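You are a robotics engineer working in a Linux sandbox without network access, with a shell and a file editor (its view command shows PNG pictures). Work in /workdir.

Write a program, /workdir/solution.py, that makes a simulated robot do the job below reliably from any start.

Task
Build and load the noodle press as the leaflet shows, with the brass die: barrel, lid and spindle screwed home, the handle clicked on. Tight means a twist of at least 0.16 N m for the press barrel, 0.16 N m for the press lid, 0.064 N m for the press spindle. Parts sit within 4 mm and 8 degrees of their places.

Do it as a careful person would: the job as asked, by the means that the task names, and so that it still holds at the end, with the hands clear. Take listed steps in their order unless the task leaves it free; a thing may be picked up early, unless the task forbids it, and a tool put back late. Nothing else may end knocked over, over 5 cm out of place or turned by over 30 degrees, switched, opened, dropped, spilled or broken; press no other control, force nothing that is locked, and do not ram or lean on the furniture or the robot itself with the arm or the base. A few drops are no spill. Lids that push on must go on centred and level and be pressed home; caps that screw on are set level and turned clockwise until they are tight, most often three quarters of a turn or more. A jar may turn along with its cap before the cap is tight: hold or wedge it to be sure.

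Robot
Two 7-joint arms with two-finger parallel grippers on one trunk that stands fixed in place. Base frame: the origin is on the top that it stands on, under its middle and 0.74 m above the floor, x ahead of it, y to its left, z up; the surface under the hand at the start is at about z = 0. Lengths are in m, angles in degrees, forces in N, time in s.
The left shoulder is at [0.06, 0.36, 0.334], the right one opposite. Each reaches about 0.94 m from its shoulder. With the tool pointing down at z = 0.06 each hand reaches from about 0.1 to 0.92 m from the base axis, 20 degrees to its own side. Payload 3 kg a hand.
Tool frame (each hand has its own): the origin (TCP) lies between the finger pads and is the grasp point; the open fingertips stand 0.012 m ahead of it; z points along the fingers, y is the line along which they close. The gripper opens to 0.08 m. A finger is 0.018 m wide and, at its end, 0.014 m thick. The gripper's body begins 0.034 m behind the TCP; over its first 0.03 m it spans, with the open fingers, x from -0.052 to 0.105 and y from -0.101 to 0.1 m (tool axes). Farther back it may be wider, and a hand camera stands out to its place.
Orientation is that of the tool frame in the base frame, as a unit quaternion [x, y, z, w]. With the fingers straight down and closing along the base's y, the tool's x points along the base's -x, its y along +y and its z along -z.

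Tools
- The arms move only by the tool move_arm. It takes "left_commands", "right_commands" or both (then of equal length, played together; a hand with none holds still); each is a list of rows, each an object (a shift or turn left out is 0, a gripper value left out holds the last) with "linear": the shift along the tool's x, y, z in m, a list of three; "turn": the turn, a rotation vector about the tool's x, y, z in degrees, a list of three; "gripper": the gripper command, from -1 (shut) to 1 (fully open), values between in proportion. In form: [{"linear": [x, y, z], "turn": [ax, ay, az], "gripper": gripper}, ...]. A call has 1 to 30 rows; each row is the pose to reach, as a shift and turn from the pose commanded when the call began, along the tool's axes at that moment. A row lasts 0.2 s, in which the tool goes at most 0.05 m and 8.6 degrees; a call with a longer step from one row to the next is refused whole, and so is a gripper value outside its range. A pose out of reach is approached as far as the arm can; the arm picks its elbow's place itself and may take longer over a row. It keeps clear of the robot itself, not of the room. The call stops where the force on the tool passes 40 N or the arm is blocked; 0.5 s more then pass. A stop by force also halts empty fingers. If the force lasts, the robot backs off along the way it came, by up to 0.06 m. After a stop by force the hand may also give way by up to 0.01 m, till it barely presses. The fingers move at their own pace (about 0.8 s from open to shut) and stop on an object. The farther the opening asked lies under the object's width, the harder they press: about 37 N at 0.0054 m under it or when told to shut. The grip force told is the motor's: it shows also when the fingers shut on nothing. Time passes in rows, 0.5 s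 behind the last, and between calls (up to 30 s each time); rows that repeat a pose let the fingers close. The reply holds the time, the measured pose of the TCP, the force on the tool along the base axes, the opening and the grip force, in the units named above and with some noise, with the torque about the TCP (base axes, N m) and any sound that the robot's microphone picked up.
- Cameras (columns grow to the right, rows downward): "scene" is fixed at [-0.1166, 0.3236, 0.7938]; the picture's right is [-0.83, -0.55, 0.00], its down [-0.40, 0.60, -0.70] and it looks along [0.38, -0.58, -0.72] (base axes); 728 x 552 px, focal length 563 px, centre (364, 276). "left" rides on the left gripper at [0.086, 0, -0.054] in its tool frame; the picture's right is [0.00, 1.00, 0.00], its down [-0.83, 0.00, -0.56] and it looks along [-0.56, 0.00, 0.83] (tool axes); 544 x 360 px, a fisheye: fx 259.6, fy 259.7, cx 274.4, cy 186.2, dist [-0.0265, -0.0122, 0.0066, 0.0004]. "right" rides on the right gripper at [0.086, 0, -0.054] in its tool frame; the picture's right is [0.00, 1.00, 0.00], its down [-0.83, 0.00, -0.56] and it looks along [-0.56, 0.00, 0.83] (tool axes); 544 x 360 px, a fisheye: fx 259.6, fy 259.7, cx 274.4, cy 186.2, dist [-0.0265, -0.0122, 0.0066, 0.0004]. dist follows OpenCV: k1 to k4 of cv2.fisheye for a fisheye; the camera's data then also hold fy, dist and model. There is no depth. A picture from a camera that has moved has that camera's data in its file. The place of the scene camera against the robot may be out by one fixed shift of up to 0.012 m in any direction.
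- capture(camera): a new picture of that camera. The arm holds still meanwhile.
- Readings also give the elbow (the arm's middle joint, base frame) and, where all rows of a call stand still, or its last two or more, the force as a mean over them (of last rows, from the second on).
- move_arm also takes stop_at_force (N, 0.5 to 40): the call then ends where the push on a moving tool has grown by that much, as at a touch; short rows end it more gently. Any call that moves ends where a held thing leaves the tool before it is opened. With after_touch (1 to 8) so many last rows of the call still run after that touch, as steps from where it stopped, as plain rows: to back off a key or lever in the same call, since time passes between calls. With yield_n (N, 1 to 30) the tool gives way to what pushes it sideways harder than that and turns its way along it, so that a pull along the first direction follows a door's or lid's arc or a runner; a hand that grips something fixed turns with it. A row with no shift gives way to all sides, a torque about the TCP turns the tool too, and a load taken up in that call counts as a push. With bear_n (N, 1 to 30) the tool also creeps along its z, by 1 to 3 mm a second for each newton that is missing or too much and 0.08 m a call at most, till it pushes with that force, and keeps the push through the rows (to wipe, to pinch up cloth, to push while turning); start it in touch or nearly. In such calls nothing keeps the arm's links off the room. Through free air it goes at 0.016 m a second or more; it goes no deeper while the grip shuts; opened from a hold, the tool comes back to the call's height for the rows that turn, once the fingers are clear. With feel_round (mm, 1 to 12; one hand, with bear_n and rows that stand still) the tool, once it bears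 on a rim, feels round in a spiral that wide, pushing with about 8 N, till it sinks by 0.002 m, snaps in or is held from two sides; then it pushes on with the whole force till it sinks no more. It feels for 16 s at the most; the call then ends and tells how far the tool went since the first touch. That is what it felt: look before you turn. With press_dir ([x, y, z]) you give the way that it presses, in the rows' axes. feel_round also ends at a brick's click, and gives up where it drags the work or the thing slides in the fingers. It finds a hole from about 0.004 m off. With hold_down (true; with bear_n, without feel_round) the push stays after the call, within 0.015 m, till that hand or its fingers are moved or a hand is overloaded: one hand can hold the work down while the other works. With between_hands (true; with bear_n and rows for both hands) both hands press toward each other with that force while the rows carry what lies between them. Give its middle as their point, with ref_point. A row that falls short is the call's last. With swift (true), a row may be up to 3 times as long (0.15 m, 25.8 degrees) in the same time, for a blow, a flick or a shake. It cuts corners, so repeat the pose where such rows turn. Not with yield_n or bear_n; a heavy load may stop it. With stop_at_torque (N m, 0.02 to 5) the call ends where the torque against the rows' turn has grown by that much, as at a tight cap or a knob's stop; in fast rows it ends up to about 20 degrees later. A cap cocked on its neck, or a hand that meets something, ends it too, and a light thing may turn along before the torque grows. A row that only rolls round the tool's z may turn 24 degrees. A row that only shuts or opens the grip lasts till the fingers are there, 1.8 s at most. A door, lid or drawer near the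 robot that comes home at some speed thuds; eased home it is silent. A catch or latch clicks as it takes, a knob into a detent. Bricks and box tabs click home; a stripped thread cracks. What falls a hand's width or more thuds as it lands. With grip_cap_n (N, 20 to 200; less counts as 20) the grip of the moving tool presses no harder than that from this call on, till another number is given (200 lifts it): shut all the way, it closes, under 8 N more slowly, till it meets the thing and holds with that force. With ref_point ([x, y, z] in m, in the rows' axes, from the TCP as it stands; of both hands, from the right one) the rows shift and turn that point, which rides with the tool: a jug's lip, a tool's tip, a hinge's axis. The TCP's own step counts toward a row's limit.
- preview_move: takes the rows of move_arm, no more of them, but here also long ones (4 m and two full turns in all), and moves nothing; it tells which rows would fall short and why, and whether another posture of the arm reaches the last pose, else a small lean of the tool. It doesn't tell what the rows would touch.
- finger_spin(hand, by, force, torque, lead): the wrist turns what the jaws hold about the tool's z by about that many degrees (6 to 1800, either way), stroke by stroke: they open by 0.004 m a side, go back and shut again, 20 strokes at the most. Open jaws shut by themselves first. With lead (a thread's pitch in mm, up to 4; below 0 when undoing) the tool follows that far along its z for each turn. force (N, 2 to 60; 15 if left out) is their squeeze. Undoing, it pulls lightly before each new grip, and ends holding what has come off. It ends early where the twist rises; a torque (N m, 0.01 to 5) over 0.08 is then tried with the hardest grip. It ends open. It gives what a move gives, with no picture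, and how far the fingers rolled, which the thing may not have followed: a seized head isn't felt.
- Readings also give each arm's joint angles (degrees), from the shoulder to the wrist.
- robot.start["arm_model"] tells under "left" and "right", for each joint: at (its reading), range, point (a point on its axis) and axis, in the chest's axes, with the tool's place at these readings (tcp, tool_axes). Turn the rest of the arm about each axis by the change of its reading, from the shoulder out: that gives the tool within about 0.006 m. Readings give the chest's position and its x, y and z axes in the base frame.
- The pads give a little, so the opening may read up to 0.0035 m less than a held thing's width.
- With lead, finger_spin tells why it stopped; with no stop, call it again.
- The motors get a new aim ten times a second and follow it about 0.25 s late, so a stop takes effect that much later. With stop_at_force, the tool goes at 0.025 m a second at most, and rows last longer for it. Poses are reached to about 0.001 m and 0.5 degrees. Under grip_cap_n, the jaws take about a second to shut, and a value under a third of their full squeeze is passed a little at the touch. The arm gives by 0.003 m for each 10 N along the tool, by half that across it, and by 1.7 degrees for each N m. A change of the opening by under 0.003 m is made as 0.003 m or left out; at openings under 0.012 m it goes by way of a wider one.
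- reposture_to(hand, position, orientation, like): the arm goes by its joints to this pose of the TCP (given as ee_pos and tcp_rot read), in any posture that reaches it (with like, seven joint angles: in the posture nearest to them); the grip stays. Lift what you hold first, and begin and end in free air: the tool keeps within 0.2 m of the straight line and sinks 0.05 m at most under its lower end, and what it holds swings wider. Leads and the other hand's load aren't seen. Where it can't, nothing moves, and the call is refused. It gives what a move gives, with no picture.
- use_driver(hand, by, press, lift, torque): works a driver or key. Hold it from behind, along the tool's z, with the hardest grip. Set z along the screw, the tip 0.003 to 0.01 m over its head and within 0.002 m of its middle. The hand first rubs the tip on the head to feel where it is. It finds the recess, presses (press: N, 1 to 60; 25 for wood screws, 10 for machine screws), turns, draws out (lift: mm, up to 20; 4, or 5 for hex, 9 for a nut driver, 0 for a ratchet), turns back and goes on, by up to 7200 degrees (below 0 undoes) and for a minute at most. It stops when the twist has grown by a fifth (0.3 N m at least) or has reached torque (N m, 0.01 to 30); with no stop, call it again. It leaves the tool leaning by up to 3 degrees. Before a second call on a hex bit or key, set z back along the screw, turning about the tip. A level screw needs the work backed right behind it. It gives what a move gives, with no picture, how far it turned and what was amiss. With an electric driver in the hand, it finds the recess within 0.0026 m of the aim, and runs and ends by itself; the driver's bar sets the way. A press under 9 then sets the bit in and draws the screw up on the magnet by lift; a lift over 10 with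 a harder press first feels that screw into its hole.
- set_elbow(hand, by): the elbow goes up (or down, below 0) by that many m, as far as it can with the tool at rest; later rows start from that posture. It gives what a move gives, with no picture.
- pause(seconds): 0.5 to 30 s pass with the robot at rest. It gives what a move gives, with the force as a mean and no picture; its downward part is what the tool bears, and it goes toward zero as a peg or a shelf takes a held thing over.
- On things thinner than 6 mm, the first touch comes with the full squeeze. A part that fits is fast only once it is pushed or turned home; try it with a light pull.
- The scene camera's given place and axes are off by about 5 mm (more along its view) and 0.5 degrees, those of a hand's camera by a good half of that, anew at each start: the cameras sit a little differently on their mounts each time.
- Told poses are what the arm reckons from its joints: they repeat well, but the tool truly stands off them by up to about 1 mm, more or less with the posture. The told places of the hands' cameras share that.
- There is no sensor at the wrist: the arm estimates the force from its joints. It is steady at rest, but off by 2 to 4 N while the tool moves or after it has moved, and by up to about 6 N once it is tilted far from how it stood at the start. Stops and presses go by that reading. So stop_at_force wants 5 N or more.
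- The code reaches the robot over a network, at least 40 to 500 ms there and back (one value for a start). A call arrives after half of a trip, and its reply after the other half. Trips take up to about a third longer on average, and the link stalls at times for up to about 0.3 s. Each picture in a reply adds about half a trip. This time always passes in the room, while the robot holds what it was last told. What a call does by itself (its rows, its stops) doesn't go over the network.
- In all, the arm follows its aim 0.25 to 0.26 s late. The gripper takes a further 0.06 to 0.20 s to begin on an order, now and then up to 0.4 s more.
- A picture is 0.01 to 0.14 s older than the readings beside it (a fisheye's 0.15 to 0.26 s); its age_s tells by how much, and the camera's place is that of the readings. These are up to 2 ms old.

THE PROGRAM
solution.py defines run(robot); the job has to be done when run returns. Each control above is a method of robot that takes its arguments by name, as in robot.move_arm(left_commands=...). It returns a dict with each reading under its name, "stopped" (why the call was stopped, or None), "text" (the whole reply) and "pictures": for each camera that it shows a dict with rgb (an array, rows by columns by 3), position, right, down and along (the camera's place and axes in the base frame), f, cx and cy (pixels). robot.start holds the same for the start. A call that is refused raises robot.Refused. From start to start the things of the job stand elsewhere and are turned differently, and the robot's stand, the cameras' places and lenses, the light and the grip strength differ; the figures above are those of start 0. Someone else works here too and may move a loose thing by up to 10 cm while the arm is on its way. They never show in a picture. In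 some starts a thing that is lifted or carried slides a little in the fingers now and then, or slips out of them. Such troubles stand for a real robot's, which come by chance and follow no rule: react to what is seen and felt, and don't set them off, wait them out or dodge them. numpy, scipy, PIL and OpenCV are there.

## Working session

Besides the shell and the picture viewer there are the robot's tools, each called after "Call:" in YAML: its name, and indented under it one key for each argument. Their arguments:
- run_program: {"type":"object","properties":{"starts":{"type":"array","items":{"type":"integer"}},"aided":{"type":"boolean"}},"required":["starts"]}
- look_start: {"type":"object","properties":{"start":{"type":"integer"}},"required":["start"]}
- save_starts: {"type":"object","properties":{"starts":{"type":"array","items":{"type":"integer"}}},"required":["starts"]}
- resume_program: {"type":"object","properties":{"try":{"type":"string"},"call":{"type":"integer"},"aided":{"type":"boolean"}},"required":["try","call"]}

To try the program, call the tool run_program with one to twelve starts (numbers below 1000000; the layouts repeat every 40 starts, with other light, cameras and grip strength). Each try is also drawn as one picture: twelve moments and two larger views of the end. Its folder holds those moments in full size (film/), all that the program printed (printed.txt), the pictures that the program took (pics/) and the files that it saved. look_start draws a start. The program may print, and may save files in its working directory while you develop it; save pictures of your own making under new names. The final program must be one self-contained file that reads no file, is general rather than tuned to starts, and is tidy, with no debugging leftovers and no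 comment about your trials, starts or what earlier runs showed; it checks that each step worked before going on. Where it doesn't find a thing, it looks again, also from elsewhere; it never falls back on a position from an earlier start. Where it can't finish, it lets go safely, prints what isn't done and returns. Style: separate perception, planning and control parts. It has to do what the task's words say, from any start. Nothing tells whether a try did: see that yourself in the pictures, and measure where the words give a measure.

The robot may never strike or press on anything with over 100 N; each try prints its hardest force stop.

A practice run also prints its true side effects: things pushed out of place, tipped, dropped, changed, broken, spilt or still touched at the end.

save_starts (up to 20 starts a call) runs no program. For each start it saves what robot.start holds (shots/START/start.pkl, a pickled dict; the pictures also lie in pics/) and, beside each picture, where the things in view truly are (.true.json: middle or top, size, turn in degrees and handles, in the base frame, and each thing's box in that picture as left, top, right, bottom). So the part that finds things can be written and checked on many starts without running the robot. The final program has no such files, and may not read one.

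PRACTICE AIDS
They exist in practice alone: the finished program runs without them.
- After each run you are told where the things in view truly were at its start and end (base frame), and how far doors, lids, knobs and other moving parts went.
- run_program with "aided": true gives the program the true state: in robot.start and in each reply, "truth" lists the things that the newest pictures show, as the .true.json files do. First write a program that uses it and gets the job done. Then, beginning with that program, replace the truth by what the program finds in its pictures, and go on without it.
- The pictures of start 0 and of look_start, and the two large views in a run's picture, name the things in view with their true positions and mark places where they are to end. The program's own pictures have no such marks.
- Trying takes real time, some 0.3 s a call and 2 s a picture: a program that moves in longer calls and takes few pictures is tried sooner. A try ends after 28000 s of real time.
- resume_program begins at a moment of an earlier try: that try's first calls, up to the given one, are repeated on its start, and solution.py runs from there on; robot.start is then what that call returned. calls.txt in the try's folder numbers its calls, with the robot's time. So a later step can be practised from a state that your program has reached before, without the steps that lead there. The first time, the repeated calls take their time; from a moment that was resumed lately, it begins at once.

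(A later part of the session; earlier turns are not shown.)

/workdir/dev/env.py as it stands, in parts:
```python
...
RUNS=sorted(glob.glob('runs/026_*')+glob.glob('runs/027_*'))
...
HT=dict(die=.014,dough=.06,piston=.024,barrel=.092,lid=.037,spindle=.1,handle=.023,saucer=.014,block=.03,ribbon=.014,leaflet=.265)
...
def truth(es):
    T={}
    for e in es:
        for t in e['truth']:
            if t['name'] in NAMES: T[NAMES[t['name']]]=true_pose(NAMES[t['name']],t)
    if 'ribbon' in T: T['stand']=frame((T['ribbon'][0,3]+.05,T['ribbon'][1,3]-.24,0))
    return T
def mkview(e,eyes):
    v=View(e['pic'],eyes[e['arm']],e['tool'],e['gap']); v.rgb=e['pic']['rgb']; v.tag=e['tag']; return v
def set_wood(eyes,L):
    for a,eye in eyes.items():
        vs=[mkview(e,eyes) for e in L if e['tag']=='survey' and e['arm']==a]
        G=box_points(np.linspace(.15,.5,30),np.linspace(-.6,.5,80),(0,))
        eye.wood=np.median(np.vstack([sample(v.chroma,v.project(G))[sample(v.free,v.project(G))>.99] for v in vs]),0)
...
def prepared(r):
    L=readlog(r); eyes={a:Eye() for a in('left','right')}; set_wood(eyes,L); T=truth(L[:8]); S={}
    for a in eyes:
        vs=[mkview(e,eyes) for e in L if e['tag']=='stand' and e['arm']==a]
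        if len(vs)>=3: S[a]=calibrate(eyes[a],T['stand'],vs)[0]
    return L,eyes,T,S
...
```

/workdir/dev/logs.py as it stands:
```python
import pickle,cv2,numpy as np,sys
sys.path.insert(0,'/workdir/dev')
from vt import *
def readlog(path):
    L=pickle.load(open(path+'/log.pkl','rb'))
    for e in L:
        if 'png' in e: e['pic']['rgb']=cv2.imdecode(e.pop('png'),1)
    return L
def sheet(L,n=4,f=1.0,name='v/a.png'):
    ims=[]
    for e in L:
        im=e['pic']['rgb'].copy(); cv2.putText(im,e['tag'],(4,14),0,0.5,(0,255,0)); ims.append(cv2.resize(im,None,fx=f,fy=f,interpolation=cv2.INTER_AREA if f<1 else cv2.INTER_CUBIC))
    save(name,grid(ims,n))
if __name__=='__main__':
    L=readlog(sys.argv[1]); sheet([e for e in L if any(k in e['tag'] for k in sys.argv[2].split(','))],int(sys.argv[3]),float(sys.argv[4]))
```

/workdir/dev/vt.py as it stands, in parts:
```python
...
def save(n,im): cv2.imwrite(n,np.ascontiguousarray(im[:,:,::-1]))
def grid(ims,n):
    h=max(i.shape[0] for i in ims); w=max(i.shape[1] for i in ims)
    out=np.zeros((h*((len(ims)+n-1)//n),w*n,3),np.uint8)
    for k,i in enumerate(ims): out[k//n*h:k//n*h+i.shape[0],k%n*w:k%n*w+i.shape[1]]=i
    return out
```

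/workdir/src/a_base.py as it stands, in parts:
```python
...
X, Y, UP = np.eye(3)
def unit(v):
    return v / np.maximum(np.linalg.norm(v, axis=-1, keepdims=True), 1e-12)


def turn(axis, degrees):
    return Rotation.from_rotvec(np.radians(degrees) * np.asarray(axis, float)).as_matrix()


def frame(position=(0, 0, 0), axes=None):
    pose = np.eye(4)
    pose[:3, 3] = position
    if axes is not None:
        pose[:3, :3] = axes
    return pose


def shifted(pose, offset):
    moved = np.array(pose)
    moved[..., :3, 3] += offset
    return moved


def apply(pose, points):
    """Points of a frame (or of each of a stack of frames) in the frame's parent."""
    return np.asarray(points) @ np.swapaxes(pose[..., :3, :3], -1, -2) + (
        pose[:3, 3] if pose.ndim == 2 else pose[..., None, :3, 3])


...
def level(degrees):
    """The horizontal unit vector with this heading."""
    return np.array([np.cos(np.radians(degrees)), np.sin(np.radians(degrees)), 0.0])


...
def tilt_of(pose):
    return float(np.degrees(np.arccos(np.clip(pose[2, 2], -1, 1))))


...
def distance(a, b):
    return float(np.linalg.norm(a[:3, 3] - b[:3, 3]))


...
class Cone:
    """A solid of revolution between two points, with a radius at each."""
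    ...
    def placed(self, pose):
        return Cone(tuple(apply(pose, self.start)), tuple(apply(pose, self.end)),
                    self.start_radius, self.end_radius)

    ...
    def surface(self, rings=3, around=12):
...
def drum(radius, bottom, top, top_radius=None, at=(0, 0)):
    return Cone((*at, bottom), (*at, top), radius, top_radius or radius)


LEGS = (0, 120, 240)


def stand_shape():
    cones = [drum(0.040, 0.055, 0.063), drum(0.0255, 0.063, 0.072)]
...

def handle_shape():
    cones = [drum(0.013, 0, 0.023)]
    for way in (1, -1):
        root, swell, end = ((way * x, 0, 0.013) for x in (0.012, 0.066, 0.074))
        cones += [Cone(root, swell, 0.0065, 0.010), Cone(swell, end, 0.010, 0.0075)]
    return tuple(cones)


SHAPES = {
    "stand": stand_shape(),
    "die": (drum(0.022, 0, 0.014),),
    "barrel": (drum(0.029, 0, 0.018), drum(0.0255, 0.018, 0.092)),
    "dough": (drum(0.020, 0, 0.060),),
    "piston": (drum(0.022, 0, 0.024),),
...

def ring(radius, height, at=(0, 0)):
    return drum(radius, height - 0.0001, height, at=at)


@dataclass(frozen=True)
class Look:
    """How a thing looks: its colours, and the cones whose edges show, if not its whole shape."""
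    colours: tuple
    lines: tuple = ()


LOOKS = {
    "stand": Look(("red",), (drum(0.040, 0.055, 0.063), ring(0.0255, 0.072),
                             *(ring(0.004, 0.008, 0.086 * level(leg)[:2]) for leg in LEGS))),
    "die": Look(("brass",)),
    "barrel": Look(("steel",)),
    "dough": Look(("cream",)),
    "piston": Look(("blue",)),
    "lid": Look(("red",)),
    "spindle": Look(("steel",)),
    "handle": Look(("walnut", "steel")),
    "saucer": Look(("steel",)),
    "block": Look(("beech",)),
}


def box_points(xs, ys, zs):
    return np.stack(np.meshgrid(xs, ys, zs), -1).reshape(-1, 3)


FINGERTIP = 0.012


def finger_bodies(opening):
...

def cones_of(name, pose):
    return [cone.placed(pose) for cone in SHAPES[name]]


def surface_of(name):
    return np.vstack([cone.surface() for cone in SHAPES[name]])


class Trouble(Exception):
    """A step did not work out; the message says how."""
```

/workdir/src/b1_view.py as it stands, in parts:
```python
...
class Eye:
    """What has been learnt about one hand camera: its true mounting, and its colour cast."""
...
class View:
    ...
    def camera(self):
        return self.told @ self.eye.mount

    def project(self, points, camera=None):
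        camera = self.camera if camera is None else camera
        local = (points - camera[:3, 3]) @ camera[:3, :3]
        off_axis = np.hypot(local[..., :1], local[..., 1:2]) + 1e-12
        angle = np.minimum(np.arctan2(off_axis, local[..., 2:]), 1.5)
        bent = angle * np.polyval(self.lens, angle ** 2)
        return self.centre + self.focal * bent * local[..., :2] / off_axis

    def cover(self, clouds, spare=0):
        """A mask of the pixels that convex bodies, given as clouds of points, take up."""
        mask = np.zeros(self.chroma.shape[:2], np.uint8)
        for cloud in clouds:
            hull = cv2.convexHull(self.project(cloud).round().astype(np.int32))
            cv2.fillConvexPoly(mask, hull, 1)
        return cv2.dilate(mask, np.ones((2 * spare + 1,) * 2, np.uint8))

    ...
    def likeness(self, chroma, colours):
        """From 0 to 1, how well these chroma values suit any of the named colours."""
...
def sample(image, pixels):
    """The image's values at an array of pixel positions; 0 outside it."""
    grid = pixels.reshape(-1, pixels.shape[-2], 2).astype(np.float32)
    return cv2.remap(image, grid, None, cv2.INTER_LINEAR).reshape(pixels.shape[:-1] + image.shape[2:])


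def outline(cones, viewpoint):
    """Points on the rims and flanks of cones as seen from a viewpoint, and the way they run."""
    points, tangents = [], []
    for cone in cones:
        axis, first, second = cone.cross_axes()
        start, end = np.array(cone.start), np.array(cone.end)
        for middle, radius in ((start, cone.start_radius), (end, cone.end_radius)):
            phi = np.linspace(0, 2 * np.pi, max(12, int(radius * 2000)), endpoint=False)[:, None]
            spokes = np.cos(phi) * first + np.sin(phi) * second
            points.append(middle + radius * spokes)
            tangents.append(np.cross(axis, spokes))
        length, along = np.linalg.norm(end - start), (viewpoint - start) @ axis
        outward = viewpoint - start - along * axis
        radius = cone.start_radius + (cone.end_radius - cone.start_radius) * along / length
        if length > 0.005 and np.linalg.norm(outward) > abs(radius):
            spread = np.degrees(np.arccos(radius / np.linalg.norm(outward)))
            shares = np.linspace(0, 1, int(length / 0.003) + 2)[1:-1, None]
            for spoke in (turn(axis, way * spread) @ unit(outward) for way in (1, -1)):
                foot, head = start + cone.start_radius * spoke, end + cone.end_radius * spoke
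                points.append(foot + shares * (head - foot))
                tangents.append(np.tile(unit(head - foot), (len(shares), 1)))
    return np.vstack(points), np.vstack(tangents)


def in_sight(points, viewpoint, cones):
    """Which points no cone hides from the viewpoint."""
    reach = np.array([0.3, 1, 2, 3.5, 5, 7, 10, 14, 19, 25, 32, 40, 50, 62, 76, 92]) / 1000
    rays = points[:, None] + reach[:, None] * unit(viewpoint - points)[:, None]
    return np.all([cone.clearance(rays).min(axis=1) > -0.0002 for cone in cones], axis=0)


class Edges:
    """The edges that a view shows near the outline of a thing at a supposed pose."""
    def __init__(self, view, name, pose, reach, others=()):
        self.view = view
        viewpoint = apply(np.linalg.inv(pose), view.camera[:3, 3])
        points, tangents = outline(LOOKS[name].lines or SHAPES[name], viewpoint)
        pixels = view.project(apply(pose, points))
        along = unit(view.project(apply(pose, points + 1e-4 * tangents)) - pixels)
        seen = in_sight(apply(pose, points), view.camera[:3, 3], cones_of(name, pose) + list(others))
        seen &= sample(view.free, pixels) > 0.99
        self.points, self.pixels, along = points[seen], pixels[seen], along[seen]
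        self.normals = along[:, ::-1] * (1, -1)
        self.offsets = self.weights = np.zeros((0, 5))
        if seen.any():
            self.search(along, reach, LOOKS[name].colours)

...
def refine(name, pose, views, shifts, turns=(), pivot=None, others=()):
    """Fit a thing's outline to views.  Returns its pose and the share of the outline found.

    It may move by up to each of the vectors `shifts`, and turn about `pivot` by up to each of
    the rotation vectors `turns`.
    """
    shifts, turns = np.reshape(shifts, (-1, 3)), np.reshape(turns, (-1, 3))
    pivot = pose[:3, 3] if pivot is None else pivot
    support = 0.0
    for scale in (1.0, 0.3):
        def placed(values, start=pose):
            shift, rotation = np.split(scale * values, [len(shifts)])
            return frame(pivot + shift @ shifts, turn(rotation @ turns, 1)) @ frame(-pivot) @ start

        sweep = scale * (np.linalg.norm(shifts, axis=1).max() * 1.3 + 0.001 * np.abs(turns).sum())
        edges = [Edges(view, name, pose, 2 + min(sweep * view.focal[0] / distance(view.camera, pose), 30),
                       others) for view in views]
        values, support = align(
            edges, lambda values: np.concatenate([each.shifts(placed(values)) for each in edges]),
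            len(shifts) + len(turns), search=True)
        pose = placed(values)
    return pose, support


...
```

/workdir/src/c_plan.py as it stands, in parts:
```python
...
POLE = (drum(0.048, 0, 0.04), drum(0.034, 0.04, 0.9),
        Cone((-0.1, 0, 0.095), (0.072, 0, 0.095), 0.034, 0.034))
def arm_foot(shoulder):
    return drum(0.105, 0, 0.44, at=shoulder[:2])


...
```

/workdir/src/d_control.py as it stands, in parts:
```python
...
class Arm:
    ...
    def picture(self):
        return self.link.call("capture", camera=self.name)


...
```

View /workdir/v/a.png

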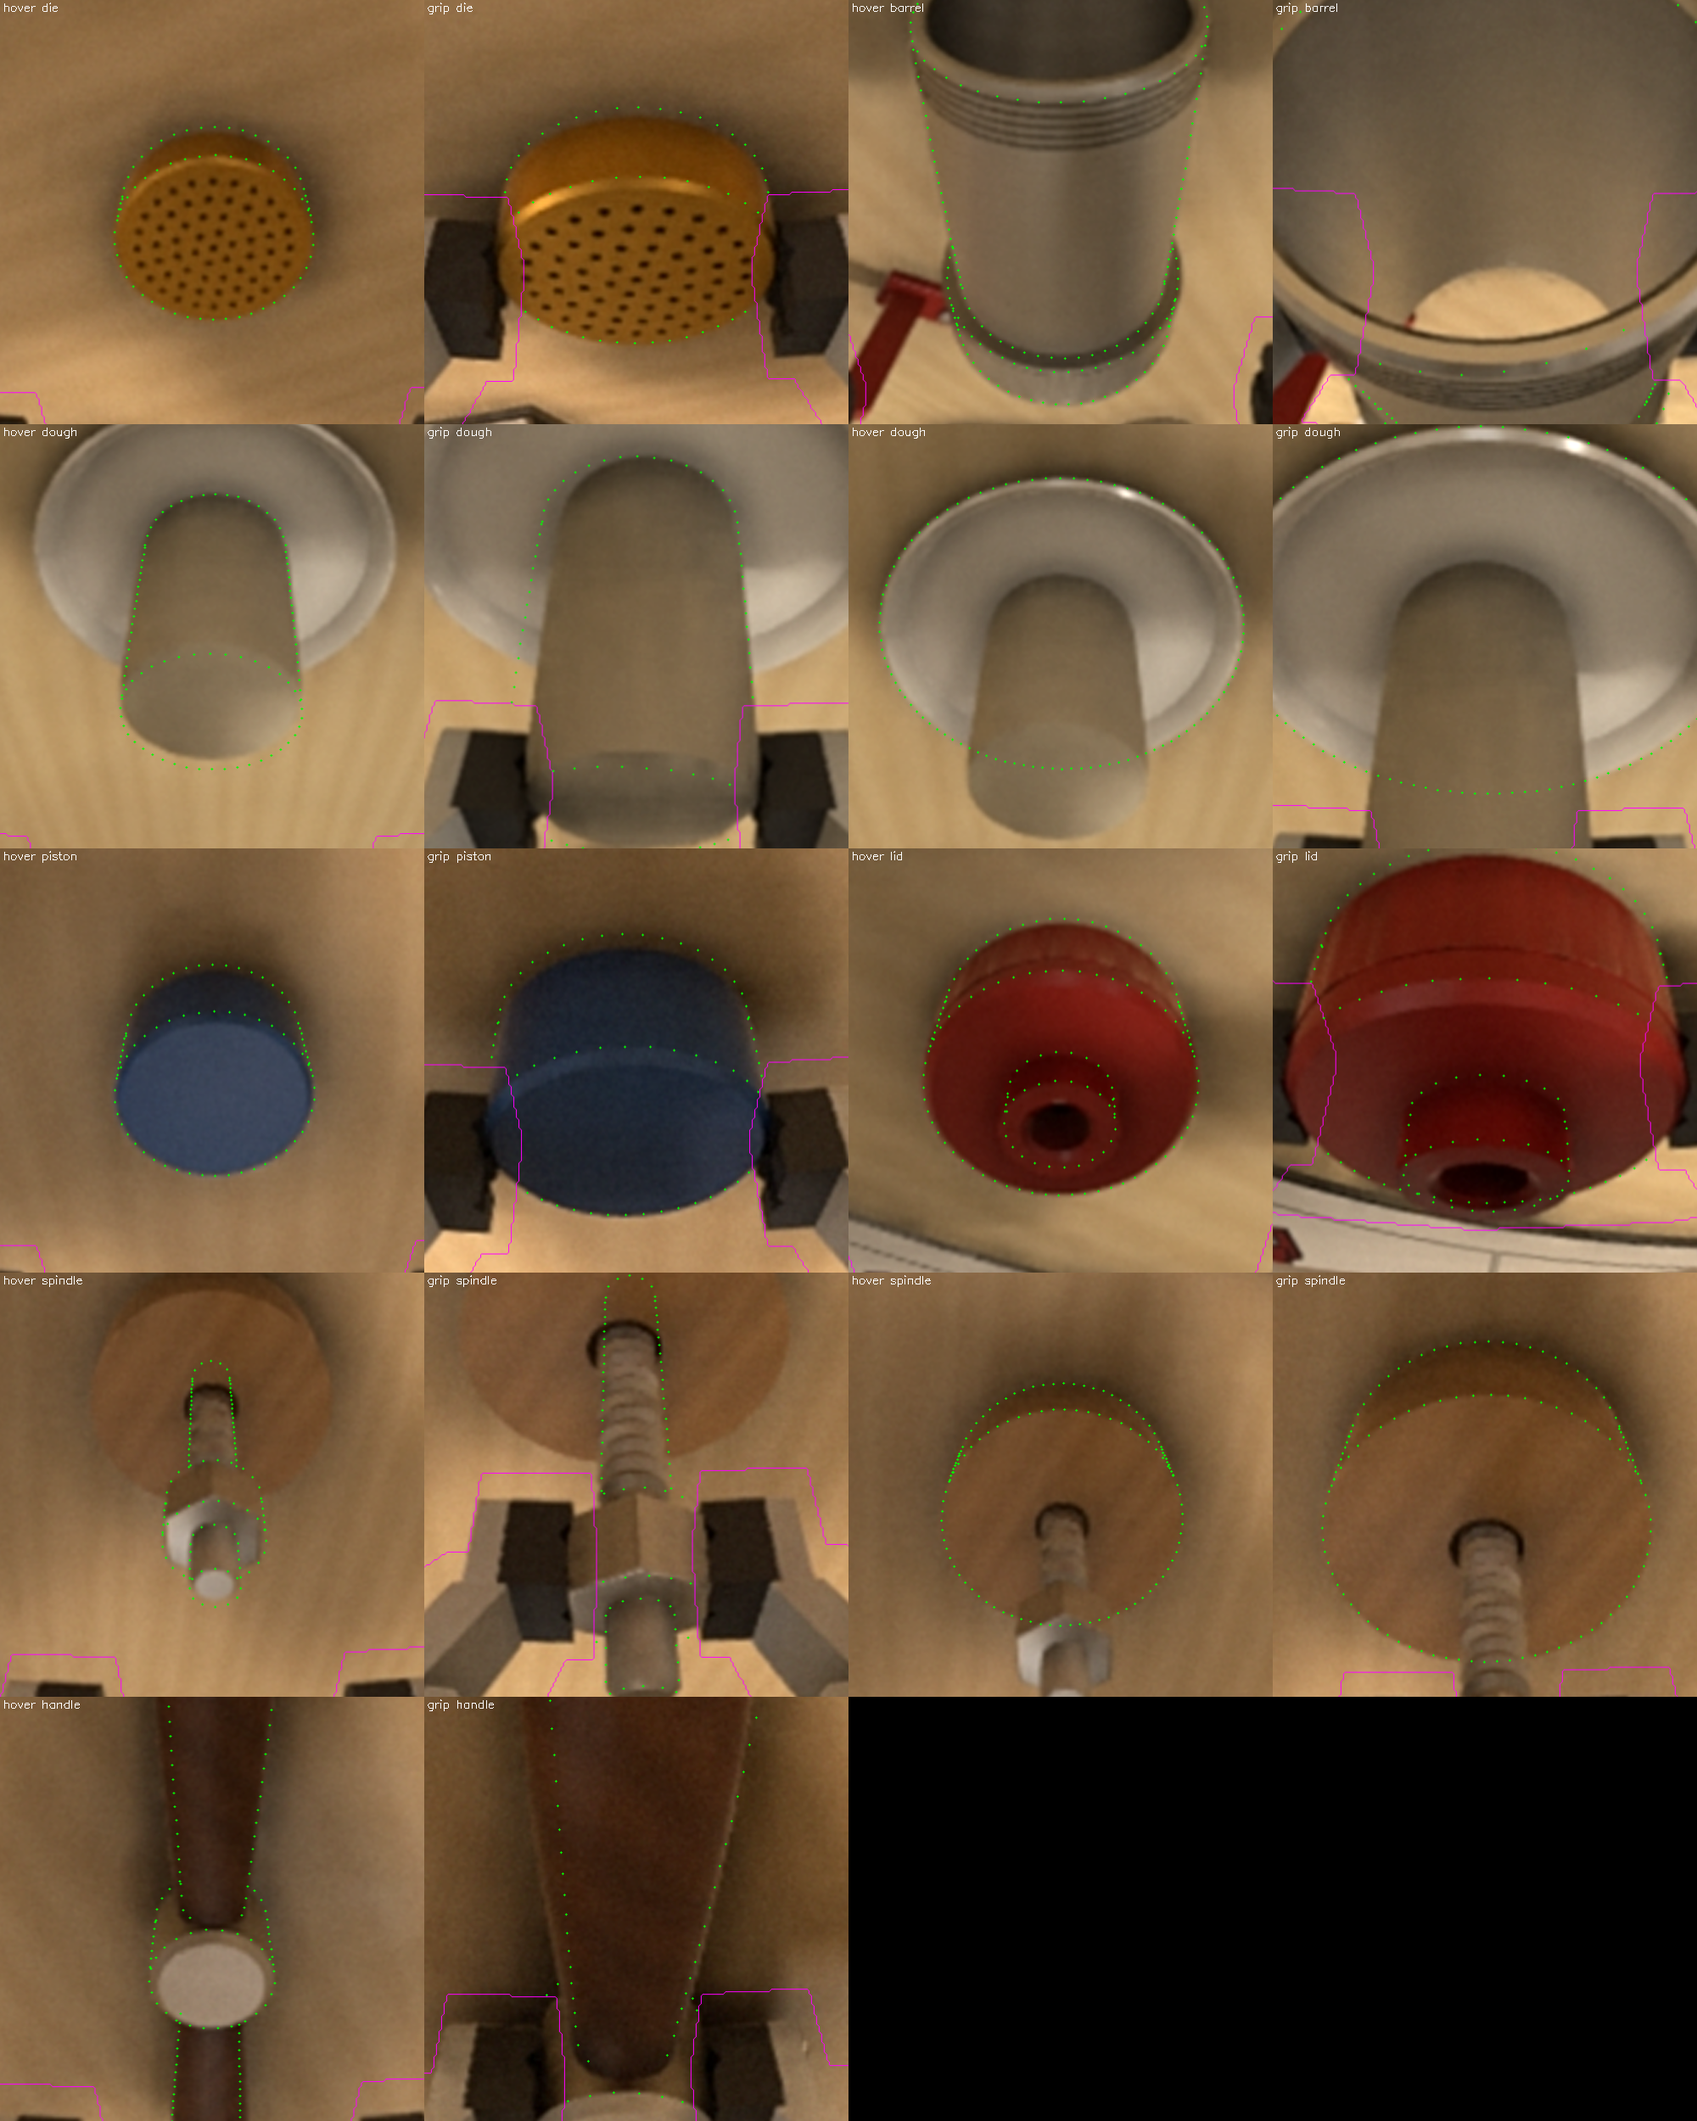

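```bash
cd /workdir; python3 - <<'E'
s=open('/workdir/src/b1_view.py').read()
s=s.replace('''        points, tangents = outline(LOOKS[name].lines or SHAPES[name], viewpoint)
''','''        points, tangents = outline(LOOKS[name].cones, viewpoint)
''').replace('''        seen = in_sight(apply(pose, points), view.camera[:3, 3], cones_of(name, pose) + list(others))
''','''        solids = [cone.placed(pose) for cone in LOOKS[name].cones] + list(others)
        seen = in_sight(apply(pose, points), view.camera[:3, 3], solids)
''').replace('''    points, tangents = [], []
    for cone in cones:''','''    points, tangents, rims = [], [], set()
    for cone in cones:''').replace('''        for middle, radius in ((start, cone.start_radius), (end, cone.end_radius)):
''','''        for middle, radius in {(cone.start, cone.start_radius), (cone.end, cone.end_radius)} - rims:
            rims.add((middle, radius))
''')
open('/workdir/src/b1_view.py','w').write(s)
s=open('/workdir/src/a_base.py').read()
a=s.index('def ring('); b=s.index('def box_points')
s=s[:a]+'''def ring(radius, height, at=(0, 0)):
    return drum(radius, height - 0.0001, height, at=at)


def lathe(*profile):
    """The cones of a turned part, from its profile: pairs of radius and height in millimetres."""
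    return tuple(drum(r0 / 1000, z0 / 1000, z1 / 1000, r1 / 1000)
                 for (r0, z0), (r1, z1) in zip(profile, profile[1:]) if z1 > z0)


@dataclass(frozen=True)
class Look:
    """How a thing looks: its colours, and the cones whose edges show in a picture."""
    colours: tuple
    cones: tuple


LOOKS = {
    "stand": Look(("red",), (drum(0.040, 0.055, 0.063), ring(0.0255, 0.072),
                             *(ring(0.004, 0.008, 0.086 * level(leg)[:2]) for leg in LEGS))),
    "die": Look(("brass",), SHAPES["die"]),
    "barrel": Look(("steel",), SHAPES["barrel"]),
    "dough": Look(("cream",), SHAPES["dough"]),
    "piston": Look(("blue",), SHAPES["piston"]),
    "lid": Look(("red",), SHAPES["lid"]),
    "spindle": Look(("steel",), SHAPES["spindle"]),
    "handle": Look(("walnut", "steel"), SHAPES["handle"]),
    "saucer": Look(("steel",), SHAPES["saucer"]),
    "block": Look(("beech",), SHAPES["block"]),
}


'''+s[b:]
open('/workdir/src/a_base.py','w').write(s)
E
cat > dev/p4.py <<'E'
from env import *
def hnd(r,c,a,b,x1,e,z):
    cs=list(lathe((r,0),(r,23-c),(r-c,23)))
    for w in(1,-1):
        p=[(w*x/1000,0,z/1000) for x in(12,x1,74)]; cs+=[Cone(p[0],p[1],a/1000,b/1000),Cone(p[1],p[2],b/1000,e/1000)]
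    return tuple(cs)
M=dict(
 die=(lambda r,a,b:lathe((r-a,0),(r,a),(r,14-b),(r-b,14)),[22,1,1]),
 piston=(lambda r,a,b:lathe((r-a,0),(r,a),(r,24-b),(r-b,24)),[21.8,1.5,1.5]),
 lid=(lambda r,a,h,b,rb,c,rh:lathe((r-a,0),(r,a),(r,h-b),(r-b,h),(rb,h),(rb,37-c),(rb-c,37))+(ring(rh/1000,.037),),[29,.5,27,2,12,1.5,6.3]),
 dough=(lambda r,r2,h,a:lathe((r-a,0),(r,a),(r2,h)),[19.5,19,59,1]),
 barrel=(lambda R,h,r,c,ri,rc:lathe((R,0),(R,h),(r,h),(r,92-c),(r-c,92))+(ring(ri/1000,.092),ring(rc/1000,0.0001)),[29,18,25.3,1,22.5,26]),
 handle=(hnd,[13,1.5,7,11,66,8,12.5]),
 spindle=(lambda r,a,b,R,p,c:lathe((r,0),(r,a),(R,a),(R,b),(p,b),(p,100-c),(p-c,100)),[6,70,86,10.8,5,1]),
 saucer=(lambda r,h:(ring(r/1000,h/1000),),[50,13]),
 stand=(lambda R,a,b,r,h,B,z:(drum(R/1000,a/1000,b/1000),ring(r/1000,h/1000),*(ring(.0038,z/1000,B/1000*level(l)[:2]) for l in LEGS)),[40,55,63,25.5,72,86,8]))
P=[prepared(r) for r in RUNS[2:]]
for n in sys.argv[1].split(','):
    f,x=M[n]; x=np.array(x,float); src={'saucer':'dough'}.get(n,n); obs=[]
    for L,eyes,T,S in P:
        if n=='stand':
            for a in S: obs.append([S[a],[mkview(e,eyes) for e in L if e['tag']=='stand' and e['arm']==a][::2],S[a],[]])
            continue
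        es=[e for e in L if e['tag'] in('hover '+src,'at '+src) and e['arm'] in S][-2:]
        if len(es)<2 or es[0]['arm']!=es[1]['arm']: continue
        t=truth(es[-1:])
        if n not in t or (n=='spindle' and tilt_of(t[n])>10): continue
        obs.append([t[n],[mkview(e,eyes) for e in es],t[n],cones_of('block',t['block']) if n=='spindle' else []])
    def score(x):
        LOOKS[n]=Look(LOOKS[n].colours,f(*x)); tot=[]
        for p,vs,_,oth in obs:
            for v in vs:
                E=Edges(v,n,p,2,oth)
                if len(E.points): tot.append(np.max(E.weights*np.exp(-.5*(E.offsets/.9)**2),1).mean())
        return np.mean(tot)
    for it,st in enumerate((.6,.4,.3,.2)):
        score(x)
        for o in obs: o[0]=refine(n,o[0],o[1],[.003*X,.003*Y]+([.001*UP] if n=='stand' else []),[4*UP] if n in('barrel','handle') else [],pivot=apply(o[0],HT.get(n,0)/2*UP),others=o[3])[0]
        best=score(x)
        for i in range(len(x)):
            for d in(st,-st):
                for k in range(4):
                    y=x.copy(); y[i]+=d
                    if y[i]<0.05: break
                    s=score(y)
                    if s>best: best,x=s,y
                    else: break
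    D=np.array([(o[0]-o[2])[:3,3]@o[1][0].tool[:3,:3] for o in obs])*1000
    print(n,len(obs),x.round(1),'q %.2f'%best,'tool xy err mean',D.mean(0)[:2].round(1),'sd',D.std(0)[:2].round(1),flush=True)
E
(python3 dev/p4.py die,piston,lid,dough,saucer > v/o1.txt 2>&1 &) ; python3 dev/p4.py barrel,handle,spindle,stand; sleep 5; cat v/o1.txt
```

```text
barrel 8 [29.2 19.4 25.9  1.6 23.  26. ] q 0.26 tool xy err mean [-1.9  0.5] sd [1.2 3.9]
handle 9 [13.   1.9  7.  11.  67.2  7.4 12.5] q 0.30 tool xy err mean [ 0.1 -0.4] sd [1.2 0.6]
spindle 8 [ 5.8 72.1 86.4 10.2  5.   1. ] q 0.40 tool xy err mean [-1.  -0.7] sd [1.  1.2]
stand 18 [39.6 54.6 62.6 25.9 72.2 86.   7.4] q 0.78 tool xy err mean [-0. -0.] sd [0.1 0. ]
die 9 [22.   1.3  0.7] q 0.63 tool xy err mean [-0.7 -0.3] sd [1.1 0.9]
piston 8 [21.8  2.2  0.9] q 0.62 tool xy err mean [-0.1 -0.4] sd [0.4 1. ]
lid 8 [29.   1.1 27.6  2.  11.6  0.1  5.7] q 0.53 tool xy err mean [1.2 0.6] sd [0.6 0.7]
dough 8 [20.  20.2 58.4  0.8] q 0.40 tool xy err mean [-0.7 -0. ] sd [0.7 0.5]
saucer 8 [50. 13.] q 0.69 tool xy err mean [0.2 0.1] sd [0.8 0.6]
```

```bash
cd /workdir; python3 - <<'E'
s=open('/workdir/src/a_base.py').read()
a=s.index('def handle_shape'); b=s.index('def box_points')
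s=s[:a]+'''def handle_grips():
    cones = []
    for way in (1, -1):
        root, swell, end = ((way * x, 0, 0.0125) for x in (0.012, 0.067, 0.074))
        cones += [Cone(root, swell, 0.007, 0.011), Cone(swell, end, 0.011, 0.0075)]
    return tuple(cones)


def hexagon(radius, height):
    """A hexagon's sides, as thin rods; two of its corners lie on the x axis."""
    corners = [tuple(radius * level(angle) + height * UP) for angle in range(0, 420, 60)]
    return tuple(Cone(a, b, 0.0001, 0.0001) for a, b in zip(corners, corners[1:]))


@dataclass(frozen=True)
class Kind:
    """What is known beforehand of a kind of thing."""
    solids: tuple      # a few cones that enclose it
    edges: tuple       # the cones whose rims and flanks show in a picture
    colours: tuple
    rests: tuple       # the angles about its x axis at which it can rest on the table
    period: int = 0    # the turn about its axis after which it looks the same; 0 if it is round

    @property
    def height(self):
        return max(cone.end[2] for cone in self.solids)


KINDS = {
    "stand": Kind(stand_solids(),
                  (*lathe((39.7, 54.7), (39.7, 62.7)), ring(25.8, 72.2),
                   *(ring(3.8, 7.5, 0.086 * level(leg)[:2]) for leg in LEGS)),
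                  ("red",), (0,), 120),
    "saucer": Kind(lathe((40, 0), (50, 13)), (ring(50, 13),), ("steel",), (0,)),
    "block": Kind(lathe((35, 0), (35, 30)), lathe((35, 0), (35, 30)), ("beech",), (0,)),
    "die": Kind(lathe((22, 0), (22, 14)), lathe((21, 0), (22, 1), (22, 13), (21, 14)),
                ("brass",), (0, 90)),
    "barrel": Kind(lathe((29, 0), (29, 19), (25.5, 19), (25.5, 92)),
                   (*lathe((29, 0), (29, 19), (25.6, 19), (25.6, 91), (24.6, 92)),
                    ring(22.8, 92), ring(26, 0.1)),
                   ("steel",), (92.7, 0, 180)),
    "dough": Kind(lathe((20, 0), (20, 60)), lathe((20, 0.5), (20, 58.5)), ("cream",), (0, 90)),
    "piston": Kind(lathe((22, 0), (22, 24)), lathe((19.8, 0), (21.8, 2), (21.8, 23), (20.8, 24)),
                   ("blue",), (0, 90)),
    "lid": Kind(lathe((29, 0), (29, 27), (12, 27), (12, 37)),
                (*lathe((28, 0), (29, 1), (29, 25.5), (27, 27.5), (12, 27.5), (12, 37)), ring(5.9, 37)),
                ("red",), (0, 90, 180)),
    "spindle": Kind(lathe((6, 0), (6, 72), (10.5, 72), (10.5, 86), (5, 86), (5, 100)),
                    (*lathe((5.8, 0), (5.8, 72)), *hexagon(0.0115, 0.072), *hexagon(0.0115, 0.086),
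                     *lathe((5, 86), (5, 99), (4, 100))),
                    ("steel",), (86.7,), 60),
    "handle": Kind((*lathe((13, 0), (13, 23)), *handle_grips()),
                   (*lathe((13, 0), (13, 21), (11, 23)), *handle_grips()),
                   ("walnut", "steel"), (0, 90, 180), 180),
}


'''+s[b:]
s=s.replace('''LEGS = (0, 120, 240)


def stand_shape():''','''def ring(radius, height, at=(0, 0)):
    """A circle, from its radius and height in millimetres."""
    return drum(radius / 1000, height / 1000 - 0.0001, height / 1000, at=at)


def lathe(*profile):
    """The cones of a turned part, from its profile: pairs of radius and height in millimetres."""
    return tuple(drum(r0 / 1000, z0 / 1000, z1 / 1000, r1 / 1000)
                 for (r0, z0), (r1, z1) in zip(profile, profile[1:]) if z1 > z0)


LEGS = (0, 120, 240)


def stand_solids():''')
a=s.index('def cones_of'); b=s.index('class Trouble')
s=s[:a]+'''def cones_of(name, pose):
    return [cone.placed(pose) for cone in KINDS[name].solids]


def surface_of(name):
    return np.vstack([cone.surface() for cone in KINDS[name].solids])


def middle_of(name, pose):
    return apply(pose, KINDS[name].height / 2 * UP)


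def resting(name, rest, yaw=0.0, place=(0.0, 0.0)):
    """The pose of a thing that rests on the table with its middle over `place`."""
    pose = frame(axes=turn(UP, yaw) @ turn(X, rest))
    lowest = apply(pose, surface_of(name))[:, 2].min()
    return shifted(pose, (*(place[:2] - middle_of(name, pose)[:2]), -lowest))


'''+s[b:]
open('/workdir/src/a_base.py','w').write(s)
s=open('/workdir/src/b1_view.py').read()
s=s.replace('LOOKS[name].cones','KINDS[name].edges').replace('LOOKS[name].colours','KINDS[name].colours')
s=s.replace('''        for middle, radius in {(cone.start, cone.start_radius), (cone.end, cone.end_radius)} - rims:
            rims.add((middle, radius))
''','''        for middle, radius in ((cone.start, cone.start_radius), (cone.end, cone.end_radius)):
            if radius < 0.001 or (middle, radius) in rims:
                continue
            rims.add((middle, radius))
''')
s=s.replace('''        solids = [cone.placed(pose) for cone in KINDS[name].edges] + list(others)''','''        solids = [cone.placed(pose) for cone in KINDS[name].edges] + list(others)''')
open('/workdir/src/b1_view.py','w').write(s)
E
cat > src/b2_find.py <<'E'


def bodies(cones):
    return [cone.surface(rings=2, around=20) for cone in cones]


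def likeness_of(name, pose, views, lookalikes=()):
    """How much more the thing's colours fill its silhouette than the band around it."""
    inside, around = [], []
    for view in views:
        shape = view.cover(bodies(cones_of(name, pose)))
        width = int(2 + 0.004 * view.focal[0] / distance(view.camera, pose))
        band = cv2.dilate(shape, np.ones((2 * width + 1,) * 2, np.uint8))
        band -= cv2.dilate(shape, np.ones((3, 3), np.uint8))
        usable = (view.free > 0) & (view.cover(bodies(lookalikes), spare=2) == 0)
        for values, mask in ((inside, shape), (around, band)):
            values.append(view.likeness(view.chroma[usable & (mask > 0)], KINDS[name].colours))
    inside, around = np.concatenate(inside), np.concatenate(around)
    return (inside.sum() / (len(inside) + 40)) - around.sum() / (len(around) + 1)


class Chart:
    """Views laid out on level planes over the table, so that they can be searched like maps."""

    CELL = 0.003

    def __init__(self, views, middle=(0.39, 0.0), half=(0.35, 0.75)):
        self.views = views
        self.corner = np.subtract(middle[:2], half)
        cells = np.indices(np.rint(2 * np.array(half) / self.CELL).astype(int) + 1)
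        self.places = self.corner + self.CELL * np.moveaxis(cells, 0, -1)

    def layers(self, colours, height, hidden):
        """For each view: where it sees the colours at this height, where it sees at all, and
        how steeply it looks down."""
        points = np.dstack([self.places, np.full(self.places.shape[:2], height)])
        for view in self.views:
            pixels = view.project(points)
            seen = sample(view.free * (1 - view.cover(bodies(hidden), spare=2)), pixels)
            yield (view.likeness(sample(view.chroma, pixels), colours), seen,
                   unit(view.camera[:3, 3] - points)[..., 2])

    def section(self, name, pose, height):
        """The signed distance from a thing's solids, on a small level grid around its middle."""
        ticks = np.arange(-33, 34) * self.CELL
        points = np.stack(np.meshgrid(ticks, ticks, [height], indexing="ij"), -1)[:, :, 0]
        return np.min([cone.clearance(points) for cone in cones_of(name, pose)], axis=0)

    def candidates(self, name, rest, hidden, count=3):
        """The likeliest poses of a thing that rests on the table at the angle `rest`."""
        kind, pose = KINDS[name], resting(name, rest)
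        heights = np.arange(0.001, 0.1, 0.003)
        areas = np.array([np.sum(self.section(name, pose, z) < 0) for z in heights])
        height = heights[areas > 0.93 * areas.max()][-1]
        total = weight = 0
        for like, seen, steep in self.layers(kind.colours, height, hidden):
            total, weight = total + like * seen * steep ** 8, weight + seen * steep ** 8
        known = np.minimum(weight / 0.02, 1).astype(np.float32)
        like = (total / (weight + 1e-6) * known).astype(np.float32)
        yaws = np.arange(0, (kind.period or 1) if rest % 180 == 0 else 180, 10)
        scores = []
        for yaw in yaws:
            section = self.section(name, resting(name, rest, yaw), height)
            masks = [mask / mask.sum() for mask in (section < 0, np.abs(section - 0.009) < 0.005)]
            inside, around = (cv2.filter2D(like, -1, mask) / (cv2.filter2D(known, -1, mask) + 0.1)
                              for mask in masks)
            scores.append(inside - around)
        best, score = np.argmax(scores, axis=0), np.max(scores, axis=0)
        peaks = np.argwhere((score == ndimage.maximum_filter(score, 13))
                            & (score > max(0.15, 0.6 * score.max())))
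        peaks = sorted(map(tuple, peaks), key=lambda cell: -score[cell])[:count]
        return [resting(name, rest, yaws[best[cell]] + flip, self.places[cell])
                for cell in peaks for flip in ((0,) if rest % 180 == 0 else (0, 180))]


class Clutter:
    """Whatever else stands on the table, as the distance from it.

    Its footprint is where no view sees wood.  It is taken to be no taller than it is wide, and to
    slope away from the robot as a propped-up leaflet does.
    """

    CELL = 0.006
    TALLEST = 0.28

    def __init__(self, chart, known):
        wood = sightings = 0
        for like, seen, _ in chart.layers(("wood",), 0.0, known):
            wood = np.maximum(wood, ndimage.uniform_filter(like * seen, 3))
            sightings = sightings + seen
        footprint = ndimage.binary_opening((wood < 0.5) & (sightings > 0.9), np.ones((3, 3)))
        footprint = ndimage.binary_closing(footprint, np.ones((3, 3)))[::2, ::2]
        labels, _ = ndimage.label(footprint)
        widths = np.sqrt(np.bincount(labels.ravel()))[labels] * self.CELL
        depths = np.zeros(footprint.shape)
        for row in range(1, len(depths)):
            depths[row] = (depths[row - 1] + self.CELL) * footprint[row]
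        slope = 1.8 * ndimage.maximum_filter1d(depths, 9, axis=1)
        self.heights = np.minimum(np.minimum(slope, widths), self.TALLEST) * footprint
        levels = np.arange(0, self.TALLEST + 0.08, self.CELL)
        self.field = ndimage.distance_transform_edt(levels >= self.heights[..., None]) * self.CELL
        self.corner = np.append(chart.corner, 0.0)

    def clearance(self, points):
        cells = np.moveaxis((points - self.corner) / self.CELL, -1, 0)
        return ndimage.map_coordinates(self.field, cells, order=1, mode="nearest") - self.CELL / 2


@dataclass
class Sighting:
    pose: np.ndarray
    score: float


CARRIERS = {"dough": ("saucer", 0.004), "spindle": ("block", 0.006)}


class Finder:
    """Finds the things of the job in views, given what the scene already holds."""

    SURE = 0.2

    def __init__(self, scene):
        self.scene = scene

    def others(self, name, alike=False):
        """The solids of all other things, or only of those that share a colour with this one."""
        colours = set(KINDS[name].colours[:1])
        return [cone for other, pose in self.scene.things.items()
                if other != name and (not alike or colours & set(KINDS[other].colours[:1]))
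                for cone in cones_of(other, pose)]

    def rate(self, name, pose, views, support):
        contrast = likeness_of(name, pose, views, self.others(name, alike=True))
        return Sighting(pose, float(np.sqrt(max(contrast, 0)) * support))

    def settle(self, name, pose, views, reach=0.008):
        """Fit a thing that rests near `pose`, sliding and turning it on the table."""
        middle = middle_of(name, pose)
        views = sorted((view for view in views if sample(view.free, view.project(middle[None]))[0]),
                       key=lambda view: np.linalg.norm(view.camera[:3, 3] - middle))[:4]
        if not views:
            return Sighting(pose, 0.0)
        upright = abs(pose[2, 2]) > 0.9
        turns, pivot = ([] if upright and not KINDS[name].period else [9 * UP]), middle
        shifts = [reach * X, reach * Y]
        if name == "spindle" and upright:
            shifts, turns, pivot = [], [7 * X, 7 * Y, 30 * UP], apply(pose, 0.012 * UP)
        nearby = [cone for cone in self.others(name)
                  if np.linalg.norm(np.subtract(cone.start, middle)[:2]) < 0.15]
        pose, support = refine(name, pose, views, shifts, turns, pivot, nearby)
        return self.rate(name, pose, views, support)

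    def find(self, name, chart):
        """The best sighting of a thing anywhere on the chart, however it lies."""
        hidden = self.others(name, alike=True)
        poses = [pose for rest in KINDS[name].rests for pose in chart.candidates(name, rest, hidden)]
        carrier, height = CARRIERS.get(name, (None, 0))
        if carrier in self.scene.things:
            poses.append(frame(self.scene.things[carrier][:3, 3] + height * UP))
        sightings = [self.settle(name, pose, chart.views) for pose in poses]
        self.last = sightings
        return max(sightings, key=lambda each: each.score, default=Sighting(np.eye(4), 0.0))
E
cat > dev/p5.py <<'E'
from env import *
class Sc: pass
ims=[]
for r in RUNS[int(sys.argv[1])::int(sys.argv[2])]:
    if len(sys.argv)>3: L,eyes,T,S=prepared(r)
    else: L=readlog(r); eyes={a:Eye() for a in('left','right')}; set_wood(eyes,L); T=truth(L[:8])
    vs=[mkview(e,eyes) for e in L[:8]]; sc=Sc(); sc.things={}; F=Finder(sc); ch=Chart(vs); t=time.time(); out=r[-2:]+' '
    for n in KINDS:
        s=F.find(n,ch); sc.things[n]=s.pose
        err=np.linalg.norm((middle_of(n,s.pose)-middle_of(n,T[n]))[:2])*1000
        riv=max([x.score for x in F.last if np.linalg.norm(middle_of(n,x.pose)-middle_of(n,s.pose))>.02],default=0)
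        alt=max([x.score for x in F.last if np.linalg.norm(middle_of(n,x.pose)-middle_of(n,s.pose))<=.02 and x.pose[:3,2]@s.pose[:3,2]<.8],default=0)
        bad='!' if err>7 or s.pose[:3,2]@T[n][:3,2]<.97 else ''
        out+='%s%s %.0f %.2f/%.2f/%.2f '%(bad,n[:3],err,s.score,alt,riv)
    cl=Clutter(ch,[c for n,p in sc.things.items() for c in cones_of(n,p)]+list(POLE)+[arm_foot((.06,y)) for y in(.36,-.36)])
    print(out.replace('0.','.'),'%.0fs'%(time.time()-t),flush=True)
    im=cv2.applyColorMap((np.sqrt(cl.heights/.28)*255).astype(np.uint8),cv2.COLORMAP_JET)[::-1,::-1,::-1]; ims.append(cv2.resize(im,None,fx=2,fy=2,interpolation=0))
save('v/c%s.png'%sys.argv[1],grid(ims,3))
E
(python3 dev/p5.py 1 2 c > v/o1.txt 2>&1 &) ; python3 dev/p5.py 0 2 c; sleep 8; cat v/o1.txt
```

```text
Traceback (most recent call last):
  File "/workdir/dev/p5.py", line 9, in <module>
    s=F.find(n,ch); sc.things[n]=s.pose
  File "<string>", line 644, in find
  File "<string>", line 634, in settle
  File "<string>", line 454, in refine
ValueError: zero-size array to reduction operation maximum which has no identityTraceback (most recent call last):
  File "/workdir/dev/p5.py", line 9, in <module>
    s=F.find(n,ch); sc.things[n]=s.pose
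  File "<string>", line 644, in find
  File "<string>", line 634, in settle
  File "<string>", line 454, in refine
    return umr_maximum(a, axis, None, out, keepdims, initial, where)
ValueError: zero-size array to reduction operation maximum which has no identity
```

```bash
cd /workdir; python3 - <<'E'
s=open('/workdir/src/b1_view.py').read()
s=s.replace('''        sweep = scale * (np.linalg.norm(shifts, axis=1).max() * 1.3 + 0.001 * np.abs(turns).sum())
        edges = [Edges(view, name, pose, 2 + min(sweep * view.focal[0] / distance(view.camera, pose), 30),
                       others) for view in views]
''','''        reaches = [scale * sweep * view.focal[0] / distance(view.camera, pose) for view in views]
        edges = [Edges(view, name, pose, 2 + min(reach, 30), others)
                 for view, reach in zip(views, reaches)]
''').replace('''    support = 0.0
    for scale in (1.0, 0.3):''','''    sweep = np.linalg.norm(shifts) + 0.001 * np.linalg.norm(turns)
    support = 0.0
    for scale in (1.0, 0.3):''')
open('/workdir/src/b1_view.py','w').write(s)
E
(python3 dev/p5.py 1 2 c > v/o1.txt 2>&1 &) ; python3 dev/p5.py 0 2 c; sleep 8; cat v/o1.txt
```

```text
t1 sta 1 .31/.00/.10 sau 2 .79/.00/.29 blo 0 .52/.00/.00 die 1 .81/.36/.69 bar 1 .34/.25/.27 dou 1 .48/.15/.15 pis 1 .71/.34/.00 lid 1 .63/.52/.16 spi 1 .32/.00/.17 han 1 .40/.37/.28  11s
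10 sta 1 .26/.00/.09 sau 2 .64/.00/.24 blo 1 .51/.00/.00 !die 302 .68/.21/.62 bar 2 .30/.22/.20 dou 1 .39/.15/.11 pis 0 .61/.25/.00 lid 2 .53/.43/.16 spi 0 .31/.00/.18 han 0 .37/.35/.25  12s
14 sta 2 .31/.00/.10 sau 3 .75/.00/.00 blo 2 .54/.00/.00 die 2 .78/.35/.64 !bar 936 .36/.27/.32 dou 2 .52/.20/.10 pis 2 .69/.28/.00 lid 3 .61/.38/.15 spi 2 .34/.00/.31 !han 1261 .33/.30/.28  12s
t3 sta 2 .30/.00/.08 sau 2 .80/.00/.33 blo 2 .58/.00/.00 !die 354 .74/.00/.73 bar 2 .40/.31/.33 dou 2 .57/.19/.10 pis 1 .71/.32/.00 lid 2 .48/.41/.14 spi 2 .37/.00/.28 han 2 .44/.42/.27  12s
t5 sta 1 .31/.00/.10 sau 2 .75/.00/.00 blo 1 .57/.00/.00 die 2 .76/.00/.63 bar 0 .28/.22/.19 dou 2 .51/.18/.20 pis 1 .65/.33/.00 lid 2 .60/.51/.18 spi 1 .35/.00/.28 han 1 .30/.28/.25  12s
t7 sta 1 .28/.00/.09 sau 1 .66/.00/.26 blo 1 .56/.00/.00 die 1 .72/.26/.64 bar 1 .33/.25/.26 dou 1 .46/.14/.10 pis 2 .66/.35/.00 lid 1 .50/.35/.15 spi 1 .36/.00/.24 !han 1 .42/.41/.25  12s
t2 !sta 316 .10/.00/.10 sau 2 .63/.00/.00 blo 6 .50/.00/.00 !die 456 .62/.00/.59 bar 2 .36/.34/.28 dou 3 .40/.00/.16 pis 5 .60/.30/.10 !lid 13 .26/.17/.13 !spi 963 .31/.31/.29 han 6 .41/.40/.30  12s
11 sta 2 .26/.00/.09 sau 1 .77/.00/.28 blo 2 .65/.00/.00 die 2 .81/.32/.75 !bar 947 .32/.30/.32 dou 1 .53/.13/.10 pis 2 .69/.27/.00 lid 2 .62/.40/.15 spi 2 .36/.00/.17 han 2 .50/.48/.26  11s
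19 sta 2 .27/.00/.10 sau 2 .79/.00/.22 blo 1 .56/.00/.00 die 1 .72/.32/.38 bar 2 .29/.23/.18 dou 2 .54/.00/.24 pis 1 .71/.28/.14 lid 1 .59/.43/.18 spi 0 .39/.00/.15 !han 820 .16/.16/.15  12s
t4 sta 1 .27/.00/.10 sau 2 .77/.00/.25 blo 1 .62/.00/.00 die 1 .76/.00/.72 bar 1 .38/.24/.23 dou 2 .52/.18/.09 pis 1 .75/.32/.00 lid 2 .64/.50/.18 spi 0 .36/.00/.20 han 1 .43/.40/.27  13s
t6 sta 1 .27/.00/.11 sau 0 .73/.00/.09 blo 1 .51/.00/.00 die 0 .69/.00/.59 !bar 1 .44/.31/.15 dou 0 .50/.14/.13 pis 2 .60/.32/.00 lid 1 .59/.45/.15 spi 0 .31/.00/.18 han 2 .44/.43/.28  12s
t9 sta 1 .32/.00/.11 sau 2 .79/.00/.27 blo 1 .59/.00/.00 die 1 .78/.35/.70 bar 1 .39/.25/.26 dou 2 .51/.15/.11 pis 2 .61/.33/.00 lid 2 .59/.43/.19 spi 1 .39/.00/.21 han 1 .43/.40/.26  12s
```

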